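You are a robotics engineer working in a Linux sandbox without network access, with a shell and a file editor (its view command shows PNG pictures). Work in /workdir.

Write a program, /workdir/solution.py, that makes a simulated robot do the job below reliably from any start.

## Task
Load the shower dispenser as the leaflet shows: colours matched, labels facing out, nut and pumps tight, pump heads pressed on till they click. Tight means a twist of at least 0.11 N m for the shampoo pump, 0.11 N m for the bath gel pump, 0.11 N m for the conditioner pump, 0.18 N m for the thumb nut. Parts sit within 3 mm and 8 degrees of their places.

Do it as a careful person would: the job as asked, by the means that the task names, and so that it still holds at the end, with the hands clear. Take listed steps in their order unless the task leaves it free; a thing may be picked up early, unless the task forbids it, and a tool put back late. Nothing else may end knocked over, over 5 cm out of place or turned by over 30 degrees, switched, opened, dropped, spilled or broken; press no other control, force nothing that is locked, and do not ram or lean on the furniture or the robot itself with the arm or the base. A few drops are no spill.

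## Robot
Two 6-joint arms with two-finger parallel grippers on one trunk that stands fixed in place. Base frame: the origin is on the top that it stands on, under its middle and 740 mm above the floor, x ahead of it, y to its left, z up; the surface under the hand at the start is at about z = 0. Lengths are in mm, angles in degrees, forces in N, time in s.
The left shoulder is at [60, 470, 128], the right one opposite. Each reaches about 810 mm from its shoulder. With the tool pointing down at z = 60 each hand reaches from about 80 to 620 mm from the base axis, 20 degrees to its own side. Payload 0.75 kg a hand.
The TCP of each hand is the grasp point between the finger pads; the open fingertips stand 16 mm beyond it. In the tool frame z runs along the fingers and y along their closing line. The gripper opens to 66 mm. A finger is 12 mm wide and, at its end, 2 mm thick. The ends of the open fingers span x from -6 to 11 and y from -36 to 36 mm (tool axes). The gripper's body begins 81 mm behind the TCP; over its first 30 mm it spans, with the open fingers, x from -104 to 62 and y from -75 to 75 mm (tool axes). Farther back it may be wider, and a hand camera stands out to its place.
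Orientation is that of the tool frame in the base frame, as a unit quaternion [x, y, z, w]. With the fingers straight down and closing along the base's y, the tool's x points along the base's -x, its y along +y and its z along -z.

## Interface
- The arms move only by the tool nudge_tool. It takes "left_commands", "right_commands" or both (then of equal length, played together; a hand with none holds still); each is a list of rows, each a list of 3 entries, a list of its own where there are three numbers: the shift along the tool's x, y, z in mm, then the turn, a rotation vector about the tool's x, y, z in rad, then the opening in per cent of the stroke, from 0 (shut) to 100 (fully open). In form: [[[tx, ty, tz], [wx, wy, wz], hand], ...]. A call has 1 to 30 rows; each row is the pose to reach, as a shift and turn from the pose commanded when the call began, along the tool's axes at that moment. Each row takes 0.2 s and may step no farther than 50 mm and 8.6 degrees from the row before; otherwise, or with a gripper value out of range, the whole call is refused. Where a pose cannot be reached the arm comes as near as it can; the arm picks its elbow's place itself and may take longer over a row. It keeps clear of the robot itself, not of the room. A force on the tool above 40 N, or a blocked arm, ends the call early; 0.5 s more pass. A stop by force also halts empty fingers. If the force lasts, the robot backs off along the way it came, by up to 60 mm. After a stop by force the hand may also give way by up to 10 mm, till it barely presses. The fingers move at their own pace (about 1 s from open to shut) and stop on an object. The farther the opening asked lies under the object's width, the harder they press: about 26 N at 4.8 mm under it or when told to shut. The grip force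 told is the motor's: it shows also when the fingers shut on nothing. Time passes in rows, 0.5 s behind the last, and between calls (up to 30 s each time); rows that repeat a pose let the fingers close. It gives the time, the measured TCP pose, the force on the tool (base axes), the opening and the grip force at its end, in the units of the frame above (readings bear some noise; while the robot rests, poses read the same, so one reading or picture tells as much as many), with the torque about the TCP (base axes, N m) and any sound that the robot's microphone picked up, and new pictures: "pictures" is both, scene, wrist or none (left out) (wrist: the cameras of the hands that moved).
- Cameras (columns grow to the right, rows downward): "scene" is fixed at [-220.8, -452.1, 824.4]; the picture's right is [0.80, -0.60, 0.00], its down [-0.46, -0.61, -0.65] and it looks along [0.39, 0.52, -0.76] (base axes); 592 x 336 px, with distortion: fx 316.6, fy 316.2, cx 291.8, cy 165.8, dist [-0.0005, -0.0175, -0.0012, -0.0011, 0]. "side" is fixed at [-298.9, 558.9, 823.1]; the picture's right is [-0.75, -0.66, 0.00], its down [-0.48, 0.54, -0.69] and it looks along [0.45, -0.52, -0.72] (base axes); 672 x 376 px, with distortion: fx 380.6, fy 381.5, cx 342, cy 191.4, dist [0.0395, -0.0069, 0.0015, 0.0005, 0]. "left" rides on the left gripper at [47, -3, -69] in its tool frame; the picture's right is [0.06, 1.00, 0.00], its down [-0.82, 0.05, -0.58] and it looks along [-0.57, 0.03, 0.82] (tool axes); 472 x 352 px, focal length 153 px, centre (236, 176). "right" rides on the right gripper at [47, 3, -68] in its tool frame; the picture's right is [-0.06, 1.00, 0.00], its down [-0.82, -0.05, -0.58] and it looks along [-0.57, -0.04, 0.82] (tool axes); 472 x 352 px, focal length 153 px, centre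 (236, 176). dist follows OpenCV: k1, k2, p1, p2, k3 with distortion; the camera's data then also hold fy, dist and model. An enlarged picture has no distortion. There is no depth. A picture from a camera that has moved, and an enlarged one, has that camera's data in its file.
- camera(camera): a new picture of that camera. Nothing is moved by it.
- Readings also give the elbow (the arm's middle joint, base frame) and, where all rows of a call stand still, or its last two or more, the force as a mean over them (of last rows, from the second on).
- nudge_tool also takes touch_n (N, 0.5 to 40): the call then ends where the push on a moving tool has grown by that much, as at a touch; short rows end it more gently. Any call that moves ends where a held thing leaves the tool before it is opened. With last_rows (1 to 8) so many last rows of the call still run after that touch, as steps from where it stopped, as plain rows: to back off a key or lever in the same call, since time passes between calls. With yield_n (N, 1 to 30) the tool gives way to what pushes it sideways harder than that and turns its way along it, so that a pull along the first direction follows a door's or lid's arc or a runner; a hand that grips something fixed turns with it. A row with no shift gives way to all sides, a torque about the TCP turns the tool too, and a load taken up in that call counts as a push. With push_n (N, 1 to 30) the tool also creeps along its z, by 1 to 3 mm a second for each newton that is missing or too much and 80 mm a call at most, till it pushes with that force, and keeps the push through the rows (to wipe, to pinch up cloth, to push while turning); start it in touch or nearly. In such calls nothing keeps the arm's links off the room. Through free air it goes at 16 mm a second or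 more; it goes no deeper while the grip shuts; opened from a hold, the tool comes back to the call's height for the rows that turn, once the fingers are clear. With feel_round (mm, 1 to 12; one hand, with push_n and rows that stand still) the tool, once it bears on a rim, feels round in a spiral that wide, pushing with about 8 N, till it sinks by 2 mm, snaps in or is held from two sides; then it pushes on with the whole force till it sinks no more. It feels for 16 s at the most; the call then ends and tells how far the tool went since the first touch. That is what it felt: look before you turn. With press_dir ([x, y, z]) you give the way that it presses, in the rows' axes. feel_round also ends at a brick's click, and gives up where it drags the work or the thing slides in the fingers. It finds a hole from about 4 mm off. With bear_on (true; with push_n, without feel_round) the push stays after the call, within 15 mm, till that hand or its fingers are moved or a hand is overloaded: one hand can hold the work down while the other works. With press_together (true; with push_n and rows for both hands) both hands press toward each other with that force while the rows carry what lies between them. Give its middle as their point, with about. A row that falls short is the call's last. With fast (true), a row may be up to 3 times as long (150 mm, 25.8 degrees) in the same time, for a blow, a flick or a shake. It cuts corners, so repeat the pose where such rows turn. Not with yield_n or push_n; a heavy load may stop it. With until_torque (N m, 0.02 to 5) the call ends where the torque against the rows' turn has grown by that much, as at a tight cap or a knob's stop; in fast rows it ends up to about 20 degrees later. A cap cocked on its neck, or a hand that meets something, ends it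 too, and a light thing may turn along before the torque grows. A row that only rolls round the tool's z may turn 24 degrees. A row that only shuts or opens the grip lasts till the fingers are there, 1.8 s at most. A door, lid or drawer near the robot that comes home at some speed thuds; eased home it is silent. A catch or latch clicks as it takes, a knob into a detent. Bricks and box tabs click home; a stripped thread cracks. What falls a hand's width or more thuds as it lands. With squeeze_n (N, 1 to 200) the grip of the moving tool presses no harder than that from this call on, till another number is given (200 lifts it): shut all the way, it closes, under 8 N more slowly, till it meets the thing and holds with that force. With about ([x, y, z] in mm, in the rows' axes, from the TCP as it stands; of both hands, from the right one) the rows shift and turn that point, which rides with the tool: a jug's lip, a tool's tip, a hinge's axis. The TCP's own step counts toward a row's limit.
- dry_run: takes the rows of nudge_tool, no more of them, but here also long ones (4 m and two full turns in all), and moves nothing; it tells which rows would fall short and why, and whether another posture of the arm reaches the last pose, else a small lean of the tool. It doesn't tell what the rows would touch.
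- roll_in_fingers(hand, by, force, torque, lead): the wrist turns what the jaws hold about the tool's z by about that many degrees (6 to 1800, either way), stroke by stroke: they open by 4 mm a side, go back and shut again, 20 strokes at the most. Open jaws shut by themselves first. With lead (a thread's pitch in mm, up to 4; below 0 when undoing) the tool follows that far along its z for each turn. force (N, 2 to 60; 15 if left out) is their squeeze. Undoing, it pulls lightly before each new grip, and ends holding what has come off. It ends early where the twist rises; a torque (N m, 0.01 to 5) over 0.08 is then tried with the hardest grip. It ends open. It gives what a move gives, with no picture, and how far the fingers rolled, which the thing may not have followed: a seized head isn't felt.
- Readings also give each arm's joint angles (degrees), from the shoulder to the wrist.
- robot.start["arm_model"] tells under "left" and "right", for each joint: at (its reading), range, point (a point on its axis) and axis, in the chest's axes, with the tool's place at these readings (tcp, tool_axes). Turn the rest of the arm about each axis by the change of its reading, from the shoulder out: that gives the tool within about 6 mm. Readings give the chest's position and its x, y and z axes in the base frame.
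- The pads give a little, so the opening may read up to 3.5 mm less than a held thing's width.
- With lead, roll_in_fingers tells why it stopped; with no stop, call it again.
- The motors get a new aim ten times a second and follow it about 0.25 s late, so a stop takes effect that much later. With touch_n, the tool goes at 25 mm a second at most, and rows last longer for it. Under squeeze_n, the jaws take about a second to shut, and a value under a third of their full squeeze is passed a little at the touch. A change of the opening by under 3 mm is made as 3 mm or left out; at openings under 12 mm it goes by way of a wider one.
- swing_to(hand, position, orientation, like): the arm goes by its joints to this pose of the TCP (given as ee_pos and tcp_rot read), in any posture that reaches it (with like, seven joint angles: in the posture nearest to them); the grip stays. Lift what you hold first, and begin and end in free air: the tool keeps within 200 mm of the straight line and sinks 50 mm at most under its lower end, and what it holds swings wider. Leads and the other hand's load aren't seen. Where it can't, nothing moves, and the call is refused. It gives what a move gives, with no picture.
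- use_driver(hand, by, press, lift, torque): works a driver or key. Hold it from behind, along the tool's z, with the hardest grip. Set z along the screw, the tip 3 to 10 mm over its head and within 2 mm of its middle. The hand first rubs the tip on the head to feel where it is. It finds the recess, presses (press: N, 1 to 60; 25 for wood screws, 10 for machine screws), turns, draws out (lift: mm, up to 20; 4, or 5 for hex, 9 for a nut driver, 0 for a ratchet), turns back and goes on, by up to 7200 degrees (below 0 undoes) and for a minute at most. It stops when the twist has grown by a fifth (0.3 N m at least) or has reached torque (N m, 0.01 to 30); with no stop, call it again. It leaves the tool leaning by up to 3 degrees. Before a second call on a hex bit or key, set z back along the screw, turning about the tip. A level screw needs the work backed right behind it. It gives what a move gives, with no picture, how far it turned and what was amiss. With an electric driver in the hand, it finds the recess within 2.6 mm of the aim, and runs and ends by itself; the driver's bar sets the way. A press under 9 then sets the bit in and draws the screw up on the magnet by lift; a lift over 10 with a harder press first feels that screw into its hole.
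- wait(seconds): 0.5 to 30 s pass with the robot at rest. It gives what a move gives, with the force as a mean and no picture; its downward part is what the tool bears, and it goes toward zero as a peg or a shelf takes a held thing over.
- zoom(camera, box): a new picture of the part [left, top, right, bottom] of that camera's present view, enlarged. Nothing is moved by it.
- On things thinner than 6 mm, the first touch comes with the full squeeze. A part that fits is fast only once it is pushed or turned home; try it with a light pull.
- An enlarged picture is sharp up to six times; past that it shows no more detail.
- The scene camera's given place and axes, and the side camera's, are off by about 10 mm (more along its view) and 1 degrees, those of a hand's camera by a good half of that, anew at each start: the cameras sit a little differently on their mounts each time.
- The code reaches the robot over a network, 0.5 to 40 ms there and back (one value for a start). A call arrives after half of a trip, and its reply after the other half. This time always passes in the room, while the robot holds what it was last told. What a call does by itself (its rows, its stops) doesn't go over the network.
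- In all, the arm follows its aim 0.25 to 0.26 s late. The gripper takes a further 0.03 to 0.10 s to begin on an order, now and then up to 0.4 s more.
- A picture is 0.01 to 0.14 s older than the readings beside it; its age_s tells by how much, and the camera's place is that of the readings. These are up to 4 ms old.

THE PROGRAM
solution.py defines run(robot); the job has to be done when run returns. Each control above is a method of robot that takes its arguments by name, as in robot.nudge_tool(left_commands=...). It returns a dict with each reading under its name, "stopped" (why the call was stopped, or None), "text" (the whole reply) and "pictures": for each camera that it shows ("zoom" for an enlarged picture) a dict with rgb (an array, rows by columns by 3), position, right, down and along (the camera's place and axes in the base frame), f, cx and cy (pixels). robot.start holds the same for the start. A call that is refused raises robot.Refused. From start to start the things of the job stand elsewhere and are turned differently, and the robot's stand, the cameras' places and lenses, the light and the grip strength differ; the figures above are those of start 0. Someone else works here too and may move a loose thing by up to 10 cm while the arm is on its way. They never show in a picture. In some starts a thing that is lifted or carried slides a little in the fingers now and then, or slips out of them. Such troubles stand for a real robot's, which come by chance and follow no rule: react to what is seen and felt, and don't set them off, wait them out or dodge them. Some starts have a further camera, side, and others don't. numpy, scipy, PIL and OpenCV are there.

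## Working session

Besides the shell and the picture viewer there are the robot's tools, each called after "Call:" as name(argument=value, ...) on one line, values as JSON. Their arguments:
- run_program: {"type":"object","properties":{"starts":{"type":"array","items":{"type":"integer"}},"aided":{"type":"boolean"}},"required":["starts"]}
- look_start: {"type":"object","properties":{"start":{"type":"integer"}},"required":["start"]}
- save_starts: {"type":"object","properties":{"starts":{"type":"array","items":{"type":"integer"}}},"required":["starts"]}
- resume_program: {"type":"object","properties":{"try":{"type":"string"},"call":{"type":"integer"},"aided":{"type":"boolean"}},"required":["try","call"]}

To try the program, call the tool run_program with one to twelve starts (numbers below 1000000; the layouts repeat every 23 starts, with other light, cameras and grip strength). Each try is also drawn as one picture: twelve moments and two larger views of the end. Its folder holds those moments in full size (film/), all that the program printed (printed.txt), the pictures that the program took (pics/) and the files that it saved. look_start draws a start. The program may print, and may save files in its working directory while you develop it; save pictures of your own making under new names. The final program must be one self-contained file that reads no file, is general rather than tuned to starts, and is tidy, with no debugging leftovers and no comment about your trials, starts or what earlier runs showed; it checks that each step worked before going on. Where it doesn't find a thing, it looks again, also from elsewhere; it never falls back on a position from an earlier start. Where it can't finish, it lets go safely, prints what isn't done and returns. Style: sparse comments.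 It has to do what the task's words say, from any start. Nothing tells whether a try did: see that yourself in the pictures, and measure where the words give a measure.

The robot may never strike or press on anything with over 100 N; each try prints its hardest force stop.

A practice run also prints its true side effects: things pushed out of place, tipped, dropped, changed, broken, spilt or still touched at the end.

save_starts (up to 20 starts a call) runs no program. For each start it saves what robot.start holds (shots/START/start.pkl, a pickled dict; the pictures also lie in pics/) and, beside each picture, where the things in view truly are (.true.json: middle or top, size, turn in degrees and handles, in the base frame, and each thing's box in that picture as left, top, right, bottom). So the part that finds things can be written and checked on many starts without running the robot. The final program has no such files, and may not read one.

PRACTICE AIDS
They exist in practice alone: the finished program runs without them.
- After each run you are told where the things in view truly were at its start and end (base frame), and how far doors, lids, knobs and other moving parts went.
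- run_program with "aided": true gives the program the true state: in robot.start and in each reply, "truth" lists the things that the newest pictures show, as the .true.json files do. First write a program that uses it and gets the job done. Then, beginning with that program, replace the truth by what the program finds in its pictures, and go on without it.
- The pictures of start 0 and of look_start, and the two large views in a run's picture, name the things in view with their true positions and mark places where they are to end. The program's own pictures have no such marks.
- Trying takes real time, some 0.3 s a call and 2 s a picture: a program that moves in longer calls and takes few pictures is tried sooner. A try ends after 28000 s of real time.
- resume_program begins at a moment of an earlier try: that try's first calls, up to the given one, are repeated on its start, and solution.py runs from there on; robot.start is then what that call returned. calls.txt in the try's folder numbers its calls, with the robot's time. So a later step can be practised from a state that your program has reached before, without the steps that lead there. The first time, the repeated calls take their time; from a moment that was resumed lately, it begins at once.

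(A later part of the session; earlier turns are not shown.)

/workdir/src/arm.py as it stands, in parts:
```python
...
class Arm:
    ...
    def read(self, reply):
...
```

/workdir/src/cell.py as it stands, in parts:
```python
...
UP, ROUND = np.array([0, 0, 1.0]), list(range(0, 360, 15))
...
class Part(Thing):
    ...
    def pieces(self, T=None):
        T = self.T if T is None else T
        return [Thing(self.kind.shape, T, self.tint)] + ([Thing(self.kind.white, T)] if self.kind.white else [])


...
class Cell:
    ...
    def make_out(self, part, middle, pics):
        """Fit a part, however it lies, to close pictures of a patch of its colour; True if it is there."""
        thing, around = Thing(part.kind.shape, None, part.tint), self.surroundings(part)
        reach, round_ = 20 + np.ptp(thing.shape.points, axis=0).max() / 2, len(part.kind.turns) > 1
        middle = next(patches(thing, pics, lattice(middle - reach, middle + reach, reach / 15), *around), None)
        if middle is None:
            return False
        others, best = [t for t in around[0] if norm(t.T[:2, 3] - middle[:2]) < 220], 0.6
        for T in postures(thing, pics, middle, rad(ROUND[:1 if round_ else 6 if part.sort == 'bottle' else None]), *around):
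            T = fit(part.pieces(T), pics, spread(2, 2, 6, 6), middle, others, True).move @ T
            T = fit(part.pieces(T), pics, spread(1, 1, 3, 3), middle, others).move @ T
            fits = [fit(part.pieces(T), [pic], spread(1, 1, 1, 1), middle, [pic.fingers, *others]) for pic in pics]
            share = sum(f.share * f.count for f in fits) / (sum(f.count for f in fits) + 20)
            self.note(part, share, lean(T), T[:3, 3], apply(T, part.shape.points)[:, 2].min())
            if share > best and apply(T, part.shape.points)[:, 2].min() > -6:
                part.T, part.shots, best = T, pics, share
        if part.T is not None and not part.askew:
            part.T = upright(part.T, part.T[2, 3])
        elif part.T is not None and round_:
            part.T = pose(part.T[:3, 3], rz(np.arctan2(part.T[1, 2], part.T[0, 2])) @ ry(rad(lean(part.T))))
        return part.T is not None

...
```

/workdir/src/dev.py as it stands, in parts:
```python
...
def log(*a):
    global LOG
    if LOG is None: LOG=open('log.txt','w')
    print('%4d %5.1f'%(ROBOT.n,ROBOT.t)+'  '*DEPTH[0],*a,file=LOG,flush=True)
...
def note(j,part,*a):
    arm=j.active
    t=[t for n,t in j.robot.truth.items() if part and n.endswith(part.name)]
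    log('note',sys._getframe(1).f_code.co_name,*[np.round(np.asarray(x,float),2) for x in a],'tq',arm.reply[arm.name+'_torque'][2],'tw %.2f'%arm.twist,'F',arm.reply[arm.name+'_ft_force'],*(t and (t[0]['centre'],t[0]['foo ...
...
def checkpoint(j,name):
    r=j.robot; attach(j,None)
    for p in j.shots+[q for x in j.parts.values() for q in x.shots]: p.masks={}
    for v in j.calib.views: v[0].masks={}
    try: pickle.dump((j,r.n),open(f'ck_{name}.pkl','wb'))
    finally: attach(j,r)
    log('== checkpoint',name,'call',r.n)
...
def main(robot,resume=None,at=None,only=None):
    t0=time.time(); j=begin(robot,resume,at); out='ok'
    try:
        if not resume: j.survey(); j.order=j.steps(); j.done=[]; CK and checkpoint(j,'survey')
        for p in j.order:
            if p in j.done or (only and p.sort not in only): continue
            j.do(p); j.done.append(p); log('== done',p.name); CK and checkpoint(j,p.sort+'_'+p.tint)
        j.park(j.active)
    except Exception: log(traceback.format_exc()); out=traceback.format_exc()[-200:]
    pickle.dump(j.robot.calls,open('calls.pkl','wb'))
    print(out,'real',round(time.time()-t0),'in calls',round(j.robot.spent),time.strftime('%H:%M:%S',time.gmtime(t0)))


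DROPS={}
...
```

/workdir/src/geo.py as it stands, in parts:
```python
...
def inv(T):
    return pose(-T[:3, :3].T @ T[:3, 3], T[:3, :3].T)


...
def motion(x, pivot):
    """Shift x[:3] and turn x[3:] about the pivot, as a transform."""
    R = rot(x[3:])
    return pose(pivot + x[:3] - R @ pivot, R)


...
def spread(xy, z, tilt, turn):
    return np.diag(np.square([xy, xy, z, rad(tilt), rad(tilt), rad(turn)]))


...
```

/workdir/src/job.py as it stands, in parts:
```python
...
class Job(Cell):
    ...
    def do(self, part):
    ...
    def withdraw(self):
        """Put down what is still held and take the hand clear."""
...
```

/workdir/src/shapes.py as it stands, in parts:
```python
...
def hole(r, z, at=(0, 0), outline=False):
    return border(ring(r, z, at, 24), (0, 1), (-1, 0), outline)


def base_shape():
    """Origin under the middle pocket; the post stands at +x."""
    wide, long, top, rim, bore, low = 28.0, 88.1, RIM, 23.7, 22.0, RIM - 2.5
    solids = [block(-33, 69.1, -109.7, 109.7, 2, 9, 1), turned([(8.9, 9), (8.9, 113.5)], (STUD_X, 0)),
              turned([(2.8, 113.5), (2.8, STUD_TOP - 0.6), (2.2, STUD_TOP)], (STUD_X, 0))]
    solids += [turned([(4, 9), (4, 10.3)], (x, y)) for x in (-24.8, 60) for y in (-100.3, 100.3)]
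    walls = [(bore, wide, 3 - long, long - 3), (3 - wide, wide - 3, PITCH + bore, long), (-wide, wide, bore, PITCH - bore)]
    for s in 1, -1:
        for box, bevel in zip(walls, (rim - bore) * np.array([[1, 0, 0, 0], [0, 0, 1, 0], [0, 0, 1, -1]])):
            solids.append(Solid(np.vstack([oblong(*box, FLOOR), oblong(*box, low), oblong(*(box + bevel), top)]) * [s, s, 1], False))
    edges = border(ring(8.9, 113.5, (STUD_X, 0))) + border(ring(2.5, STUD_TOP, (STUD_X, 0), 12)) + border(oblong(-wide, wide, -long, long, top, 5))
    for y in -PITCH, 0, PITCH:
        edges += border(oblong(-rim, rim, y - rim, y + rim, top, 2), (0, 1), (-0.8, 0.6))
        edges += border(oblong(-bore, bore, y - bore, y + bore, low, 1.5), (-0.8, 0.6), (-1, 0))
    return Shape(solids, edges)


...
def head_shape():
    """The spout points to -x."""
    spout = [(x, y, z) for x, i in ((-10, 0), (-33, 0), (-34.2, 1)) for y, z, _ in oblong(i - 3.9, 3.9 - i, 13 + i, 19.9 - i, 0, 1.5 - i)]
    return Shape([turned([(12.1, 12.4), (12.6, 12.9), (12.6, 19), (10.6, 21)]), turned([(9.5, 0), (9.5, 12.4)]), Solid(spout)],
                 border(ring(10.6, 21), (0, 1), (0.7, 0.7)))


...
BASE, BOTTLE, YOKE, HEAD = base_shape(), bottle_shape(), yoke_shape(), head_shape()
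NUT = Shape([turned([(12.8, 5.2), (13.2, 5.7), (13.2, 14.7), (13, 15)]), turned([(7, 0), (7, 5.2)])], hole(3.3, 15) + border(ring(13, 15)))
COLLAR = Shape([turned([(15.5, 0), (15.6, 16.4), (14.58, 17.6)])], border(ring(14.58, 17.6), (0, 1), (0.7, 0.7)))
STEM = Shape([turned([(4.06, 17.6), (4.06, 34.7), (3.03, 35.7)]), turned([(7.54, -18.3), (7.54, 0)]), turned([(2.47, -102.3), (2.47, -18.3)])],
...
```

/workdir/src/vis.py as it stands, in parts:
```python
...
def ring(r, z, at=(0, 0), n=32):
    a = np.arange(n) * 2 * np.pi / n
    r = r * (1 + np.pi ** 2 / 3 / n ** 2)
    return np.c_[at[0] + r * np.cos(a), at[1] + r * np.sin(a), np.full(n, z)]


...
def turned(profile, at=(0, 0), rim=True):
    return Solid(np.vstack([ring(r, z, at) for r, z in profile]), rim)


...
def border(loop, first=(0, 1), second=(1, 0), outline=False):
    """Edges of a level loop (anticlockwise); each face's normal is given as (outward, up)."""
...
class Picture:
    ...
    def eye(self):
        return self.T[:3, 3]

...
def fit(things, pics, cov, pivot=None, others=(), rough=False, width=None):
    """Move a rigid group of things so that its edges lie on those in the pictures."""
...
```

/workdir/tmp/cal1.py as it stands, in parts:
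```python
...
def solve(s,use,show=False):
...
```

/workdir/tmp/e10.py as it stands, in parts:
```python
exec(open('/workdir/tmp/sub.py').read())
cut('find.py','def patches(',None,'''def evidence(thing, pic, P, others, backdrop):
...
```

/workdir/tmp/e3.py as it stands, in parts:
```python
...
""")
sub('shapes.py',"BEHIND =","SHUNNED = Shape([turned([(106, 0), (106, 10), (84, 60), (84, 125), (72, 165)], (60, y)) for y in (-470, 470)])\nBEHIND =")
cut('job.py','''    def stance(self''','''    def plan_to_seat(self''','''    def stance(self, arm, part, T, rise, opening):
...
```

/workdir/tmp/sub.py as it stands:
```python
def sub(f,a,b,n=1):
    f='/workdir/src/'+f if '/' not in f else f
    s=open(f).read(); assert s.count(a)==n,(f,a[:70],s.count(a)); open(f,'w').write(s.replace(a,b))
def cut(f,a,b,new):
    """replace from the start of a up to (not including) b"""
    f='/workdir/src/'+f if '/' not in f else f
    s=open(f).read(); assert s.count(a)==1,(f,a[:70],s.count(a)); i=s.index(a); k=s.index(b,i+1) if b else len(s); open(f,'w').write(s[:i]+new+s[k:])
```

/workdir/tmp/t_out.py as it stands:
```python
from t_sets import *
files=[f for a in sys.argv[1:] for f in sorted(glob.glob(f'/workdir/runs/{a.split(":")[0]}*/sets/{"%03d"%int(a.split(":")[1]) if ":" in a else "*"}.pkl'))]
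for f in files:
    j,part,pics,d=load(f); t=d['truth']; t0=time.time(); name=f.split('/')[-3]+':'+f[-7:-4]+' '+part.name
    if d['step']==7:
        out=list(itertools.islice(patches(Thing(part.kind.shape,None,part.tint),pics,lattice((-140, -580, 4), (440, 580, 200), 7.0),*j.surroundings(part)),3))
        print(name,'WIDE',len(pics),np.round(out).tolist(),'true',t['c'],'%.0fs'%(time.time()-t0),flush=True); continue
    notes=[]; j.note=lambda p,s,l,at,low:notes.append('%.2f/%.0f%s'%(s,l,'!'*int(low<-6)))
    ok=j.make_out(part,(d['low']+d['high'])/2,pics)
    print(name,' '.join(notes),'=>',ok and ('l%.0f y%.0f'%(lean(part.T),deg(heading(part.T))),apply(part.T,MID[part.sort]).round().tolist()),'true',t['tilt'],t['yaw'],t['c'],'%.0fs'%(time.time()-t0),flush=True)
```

View /workdir/tmp/a.png

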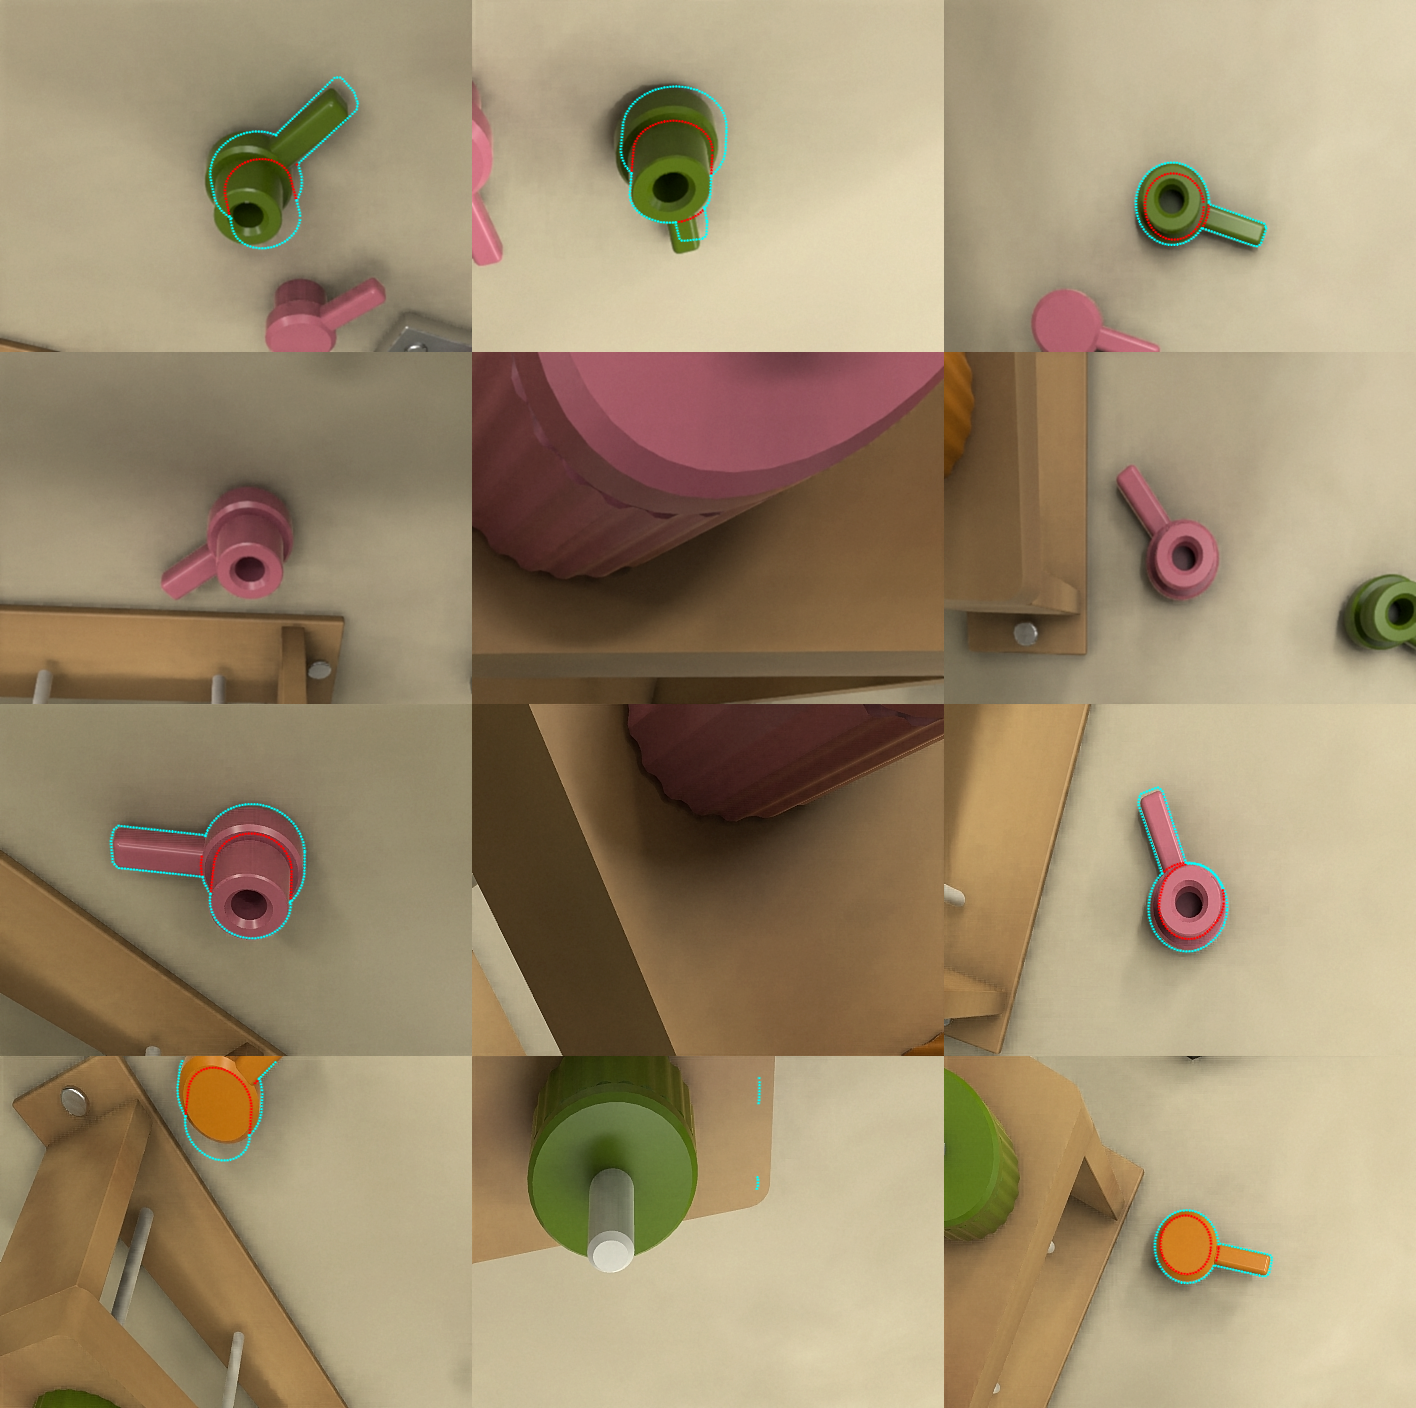

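```bash
cd /workdir && cat > tmp/e11.py <<'EOF'
exec(open('/workdir/tmp/sub.py').read())
open('/workdir/src/vis.py','a').write('''

def fit_apart(things, pics, cov, pivot, others):
    """Fit things to pictures whose cameras are each a little off; gives the move and the share of edges found."""
    fits = [fit(things, [pic], cov, pivot, [pic.fingers, *others], True) for pic in pics]
    W = [f.share ** 4 * np.linalg.solve(np.eye(6) + f.info @ spread(2, 2, 0.5, 0.5), f.info) for f in fits]
    x = np.linalg.solve(sum(W) + 0.01 * np.linalg.inv(cov), sum(w @ f.x for w, f in zip(W, fits)))
    return motion(x, pivot), sum(f.share * f.count for f in fits) / (sum(f.count for f in fits) + 20)
''')
cut('cell.py','            T = fit(part.pieces(T), pics, spread(2, 2, 6, 6)','            self.note(part, share','''            for slant in 7, 3, 1:
                move, share = fit_apart(part.pieces(T), pics, spread(2, 2, slant, slant), middle, others)
                T = move @ T
                if share < 0.45:
                    break
''')
sub('shapes.py','''def base_shape():''','''def underside(*radii):
    return [edge for r in radii for edge in border(ring(r, 0, n=24), (0, -1), (0, -1))]


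def base_shape():''')
sub('shapes.py',"border(ring(10.6, 21), (0, 1), (0.7, 0.7)))","border(ring(10.6, 21), (0, 1), (0.7, 0.7)) + underside(5.6, 9.4))")
sub('shapes.py',"turned([(7, 0), (7, 5.2)])], hole(3.3, 15) + border(ring(13, 15)))","turned([(7, 0), (7, 5.2)])],\n            hole(3.3, 15) + border(ring(13, 15)) + underside(3.3, 6.9))")
EOF
python tmp/e11.py; cd tmp;  (python t_out.py 044_start4:{2,5,7,9,11,13,14,18,19,20} > o1.txt 2>&1 & python t_out.py 044_start10:{2,4,5,6,9,12,14} > o2.txt 2>&1; wait); cat o1.txt o2.txt
```

```text
044_start4:002 shampoo head 0.89/179 0.60/12! 0.89/179 0.43/78 0.43/101! 0.48/33! => ('l179 y-27', [80.0, -228.0, 8.0]) true 180 154.0 [82.0, -227.0, 11.0] 13s
044_start4:005 conditioner head 0.88/180 0.71/14! 0.89/180 0.37/78! 0.38/52! 0.38/101! => ('l180 y128', [169.0, -257.0, 8.0]) true 180 -51.0 [171.0, -255.0, 11.0] 12s
044_start4:007 nut 0.50/178 0.92/0 0.44/141 0.92/1 0.44/143 0.93/0 => ('l0 y-36', [77.0, -79.0, 9.0]) true 0 26.0 [79.0, -78.0, 8.0] 3s
044_start4:009 shampoo pump 0.57/93 0.91/82 0.41/133 0.92/83 0.32/92 0.92/83 => ('l83 y-91', [238.0, -133.0, 12.0]) true 83 68.0 [240.0, -132.0, 11.0] 4s
044_start4:011 bath gel pump 0.91/83 0.40/96 0.91/83 0.31/70! 0.33/93 0.91/83 => ('l83 y104', [102.0, -94.0, 10.0]) true 83 -73.0 [105.0, -93.0, 11.0] 4s
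044_start4:013 conditioner pump 0.80/1 0.45/177 0.41/57 0.29/120 0.24/123 0.78/1 => ('l0 y104', [215.0, -321.0, 81.0]) true 0 0.0 [221.0, -321.0, 79.0] 3s
044_start4:014 conditioner pump 0.40/175 0.81/2 0.30/137 0.43/57 0.81/2 0.34/154 => ('l0 y151', [216.0, -321.0, 80.0]) true 0 0.0 [221.0, -321.0, 79.0] 3s
044_start4:018 conditioner bottle 0.96/91 0.89/90 0.42/85 0.50/88 0.96/91 0.49/90 => ('l91 y165', [308.0, 311.0, 20.0]) true 90 -3.0 [311.0, 313.0, 21.0] 5s
044_start4:019 conditioner bottle 0.93/90 0.89/90 0.22/107! 0.20/71! 0.22/118! 0.29/91 => ('l90 y-110', [307.0, 312.0, 22.0]) true 90 -3.0 [311.0, 313.0, 21.0] 4s
044_start4:020 conditioner bottle 0.94/91 0.50/92! 0.38/49! 0.83/86! 0.43/127! 0.41/95! => ('l91 y-161', [308.0, 311.0, 18.0]) true 90 -3.0 [311.0, 313.0, 21.0] 4s
044_start10:002 shampoo head 0.95/180 0.58/24! 0.47/75 0.95/180 0.95/180 0.45/51! => ('l180 y120', [266.0, 118.0, 9.0]) true 180 -60.0 [266.0, 115.0, 11.0] 13s
044_start10:004 bath gel head 0.89/0 0.39/171 0.89/0 0.89/0 0.38/125 0.46/165 => ('l0 y-164', [139.0, 311.0, 7.0]) true 0 196.0 [141.0, 310.0, 11.0] 12s
044_start10:005 bath gel head 0.48/171 0.42/96 0.40/88! 0.43/97! 0.41/73 0.43/101 => False true 0 196.0 [141.0, 310.0, 11.0] 12s
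044_start10:006 bath gel head 0.08/94 0.18/90 0.17/90 0.14/79 0.21/96 0.16/93 => False true 0 196.0 [141.0, 310.0, 11.0] 12s
044_start10:009 bath gel head 0.50/176 0.82/1 0.35/102 0.37/105 0.33/94 0.82/1 => ('l0 y-164', [139.0, 312.0, 7.0]) true 0 196.0 [141.0, 310.0, 11.0] 12s
044_start10:012 conditioner head 0.90/179 0.72/15! 0.73/15! 0.55/84 0.42/121! 0.55/162! => ('l179 y-49', [140.0, 192.0, 8.0]) true 180 131.0 [142.0, 190.0, 11.0] 10s
044_start10:014 conditioner bottle 0.69/90 0.89/89 0.68/90 0.38/85 0.35/77! 0.44/90 => ('l89 y-150', [-42.0, -204.0, 21.0]) true 90 30.0 [-42.0, -207.0, 21.0] 3s
```

```bash
cd /workdir && python - <<'EOF'
exec(open('/workdir/tmp/sub.py').read())
sub('cell.py',"rad(ROUND[:1 if round_ else 6 if part.sort == 'bottle' else None])","rad([0] if round_ else ROUND)")
sub('dev.py','''            j.do(p); j.done.append(p); log('== done',p.name); CK and checkpoint(j,p.sort+'_'+p.tint)
''','''            try: j.do(p)
            except Trouble as e:
                log('== FAILED',p.name,e); print('FAILED',p.name)
                if p.sort in('bottle','yoke'): raise
                if p.sort=='pump': j.done.append(j.parts['head',p.tint])
                j.withdraw(); continue
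            j.done.append(p); log('== done',p.name); CK and checkpoint(j,p.sort+'_'+p.tint)
''')
EOF
cat > tmp/wrap_drop.py <<'EOF'
import sys; sys.path.insert(0,'/workdir/src')
import dev
from dev import *
dev.SAVE=1; dev.FINELOG=False
def run(robot):
    rng=np.random.default_rng(int(abs(robot.start['left_ee_pos'][0]*10)))
    for n in 'shampoo','bath gel','conditioner':
        dev.DROPS[n+' head']=[int(rng.integers(2,14))]; dev.DROPS[n+' pump']=[int(rng.integers(9,20))]
    dev.DROPS['nut']=[int(rng.integers(3,14))]; dev.DROPS['conditioner bottle']=[int(rng.integers(5,12))]
    main(robot)
EOF
cp tmp/wrap_drop.py solution.py
```

```text
(no output)
```

Call:
run_program(starts=[4,10], aided=true)

```text
start 4: the program ran to its end; ended at 1623 s after 1965 calls; force stops 2, the hardest at 48 N; side effects: none; picture: runs/045_start4/film.png
truly, at the start (base frame, mm): square shampoo bottle middle [302.0, 197.0, 63.0], turned -95.0 degrees; square bath gel bottle middle [179.0, 120.0, 63.0], turned -82.0 degrees; square conditioner bottle middle [215.0, 323.0, 63.0], turned -94.0 degrees; locking yoke middle [63.0, 221.0, 17.0], turned -64.0 degrees; thumb nut middle [60.0, -104.0, 8.0], turned -63.0 degrees; shampoo pump middle [220.0, -382.0, 79.0], turned -90.0 degrees; bath gel pump middle [220.0, -258.0, 79.0], turned -90.0 degrees; conditioner pump middle [220.0, -320.0, 79.0], turned -90.0 degrees; shampoo pump head middle [91.0, -293.0, 11.0], turned -69.0 degrees; bath gel pump head middle [5.0, -343.0, 11.0], turned -61.0 degrees; conditioner pump head middle [125.0, -193.0, 11.0], turned -118.0 degrees; leaflet middle [457.0, -84.0, 133.0], turned -75.0 degrees
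truly, at the end (base frame, mm): square shampoo bottle middle [159.0, 11.0, 71.0], turned -90.0 degrees; square bath gel bottle middle [160.0, -49.0, 71.0], turned -90.0 degrees; square conditioner bottle middle [161.0, -111.0, 71.0], turned -90.0 degrees; locking yoke middle [181.0, -49.0, 116.0], turned -89.0 degrees; thumb nut middle [212.0, -50.0, 126.0], turned -107.0 degrees; shampoo pump middle [254.0, -232.0, 12.0], turned -31.0 degrees; bath gel pump middle [160.0, -49.0, 85.0], turned 23.0 degrees; conditioner pump middle [161.0, -111.0, 85.0], turned -97.0 degrees; shampoo pump head middle [91.0, -293.0, 11.0], turned -69.0 degrees; bath gel pump head middle [150.0, -49.0, 152.0], turned -90.0 degrees; conditioner pump head middle [150.0, -111.0, 152.0], turned -90.0 degrees
the left arm was stopped: injected drop; trying again
the right arm was stopped: injected drop; trying again
the right arm was stopped: injected drop; trying again
there is no free way; trying again
there is no free way; trying again
there is no free way; trying again
no hand can bring the shampoo pump to its place; trying again
there is no free way; trying again
there is no free way; trying again
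there is no free way; trying again
FAILED shampoo pump
the right arm was stopped: injected drop; trying again
the right arm was stopped: injected drop; trying again
the right arm was stopped: injected drop; trying again
the bath gel head is not where it was; trying again
the right arm was stopped: injected drop; trying again
ok real 1569 in calls 1376 21:01:33

start 10: the program ran to its end; ended at 167 s after 209 calls; force stops 1, the hardest at 46 N; side effects: none; picture: runs/045_start10/film.png
truly, at the start (base frame, mm): square shampoo bottle middle [98.0, -320.0, 63.0], turned 116.0 degrees; square bath gel bottle middle [-29.0, -128.0, 63.0], turned 75.0 degrees; square conditioner bottle middle [-5.0, -273.0, 63.0], turned 124.0 degrees; locking yoke middle [231.0, -340.0, 17.0], turned 82.0 degrees; thumb nut middle [318.0, 40.0, 8.0], turned 126.0 degrees; shampoo pump middle [80.0, 282.0, 79.0], turned 90.0 degrees; bath gel pump middle [80.0, 158.0, 79.0], turned 90.0 degrees; conditioner pump middle [80.0, 220.0, 79.0], turned 90.0 degrees; shampoo pump head middle [246.0, 96.0, 11.0], turned 82.0 degrees; bath gel pump head middle [167.0, 251.0, 11.0], turned 88.0 degrees; conditioner pump head middle [204.0, 152.0, 11.0], turned 84.0 degrees
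truly, at the end (base frame, mm): square shampoo bottle middle [98.0, -320.0, 63.0], turned 116.0 degrees; square bath gel bottle middle [-38.0, -127.0, 63.0], turned 83.0 degrees; square conditioner bottle middle [3.0, -142.0, 21.0], turned 173.0 degrees; locking yoke middle [231.0, -340.0, 17.0], turned 82.0 degrees; thumb nut middle [318.0, 40.0, 8.0], turned 126.0 degrees; shampoo pump middle [80.0, 282.0, 79.0], turned 90.0 degrees; bath gel pump middle [80.0, 158.0, 79.0], turned 90.0 degrees; conditioner pump middle [80.0, 220.0, 79.0], turned 90.0 degrees; shampoo pump head middle [246.0, 96.0, 11.0], turned 82.0 degrees; bath gel pump head middle [167.0, 251.0, 11.0], turned 88.0 degrees; conditioner pump head middle [204.0, 152.0, 11.0], turned 84.0 degrees; leaflet middle [-228.0, -136.0, 133.0], turned 90.0 degrees
the right arm was stopped: injected drop; trying again
the right arm was stopped: stopped in row 3 (right hand): the force on the tool passed its limit at 46 N (the readings are from after the stop); the commanded pose is now the measured one; trying again
no hand can bring the conditioner bottle to its place; trying again
no hand can bring the conditioner bottle to its place; trying again
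no hand can bring the conditioner bottle to its place; trying again
no hand can bring the conditioner bottle to its place; trying again
no hand can bring the conditioner bottle to its place; trying again
no hand can bring the conditioner bottle to its place; trying again
FAILED conditioner bottle
(self,*a,**k)
           ~^^^^^^^^^^^^^
  File "/workdir/src/job.py", line 511, in do
    raise Trouble(f'the {part.name} could not be fitted')
arm.Trouble: the conditioner bottle could not be fitted
 real 145 in calls 119 21:01:33
```

```bash
cd /workdir; ls; wc -l src/*.py; ls runs | tail -8; cat tmp/lg.sh tmp/sum.sh tmp/pumps.sh; cat tmp/wrap_drop.py; cat tmp/wrap.py
```

```text
exp
pics
runs
shots
solution.py
src
start0
tile.py
tmp
   295 src/arm.py
   103 src/calib.py
   339 src/cell.py
   141 src/dev.py
    10 src/devlog.py
    41 src/devvis.py
   116 src/find.py
   101 src/geo.py
   547 src/job.py
    35 src/kin.py
   105 src/shapes.py
   348 src/vis.py
  2181 total
042_start4
042_start5
042_start7
043_start4
044_start10
044_start4
045_start10
045_start4
#!/bin/bash
# usage: lg.sh RUN [from-pattern]
f=$(ls -d /workdir/runs/$1 2>/dev/null || ls -d /workdir/runs/$1* | tail -1)/log.txt
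if [ -n "$2" ]; then sed -n "/$2/,\$p" $f; else cat $f; fi | grep -v 'look_in_hand.* R ' | grep -v '  fine ' | sed 's/ sd \[.*//; s/   */ /g' | cut -c1-${W:-220}
#!/bin/bash
# sum.sh RUN pattern
grep -E "${2:-note measure|> recover|  ! nudge|< holds|< press}" $(ls -d /workdir/runs/$1 2>/dev/null || ls -d /workdir/runs/$1* | tail -1)/log.txt | sed 's/ F \[[^]]*\]//; s/   */ /g' | cut -c1-${W:-170}
#!/bin/bash
for d in /workdir/runs/$1*; do echo "$(basename $d)"; awk '/> screw /{printf "   %s:", $5} /note draw_up/{printf " %s@%.0f", $5+0, $6} /note stroke/{printf " |%s", ($5+0>0?"T":"")} /< screw/{s=1} s&&/note measure/{s=0; gsub(/[\[\]]/," "); printf "  h=%s\n", $8}' $d/log.txt | cut -c1-220; done
import sys; sys.path.insert(0,'/workdir/src')
import dev
from dev import *
dev.SAVE=1; dev.FINELOG=False
def run(robot):
    rng=np.random.default_rng(int(abs(robot.start['left_ee_pos'][0]*10)))
    for n in 'shampoo','bath gel','conditioner':
        dev.DROPS[n+' head']=[int(rng.integers(2,14))]; dev.DROPS[n+' pump']=[int(rng.integers(9,20))]
    dev.DROPS['nut']=[int(rng.integers(3,14))]; dev.DROPS['conditioner bottle']=[int(rng.integers(5,12))]
    main(robot)
import sys; sys.path.insert(0,'/workdir/src')
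import dev
from dev import *
dev.SAVE=1; dev.FINELOG=False
def run(robot):
    main(robot)
```

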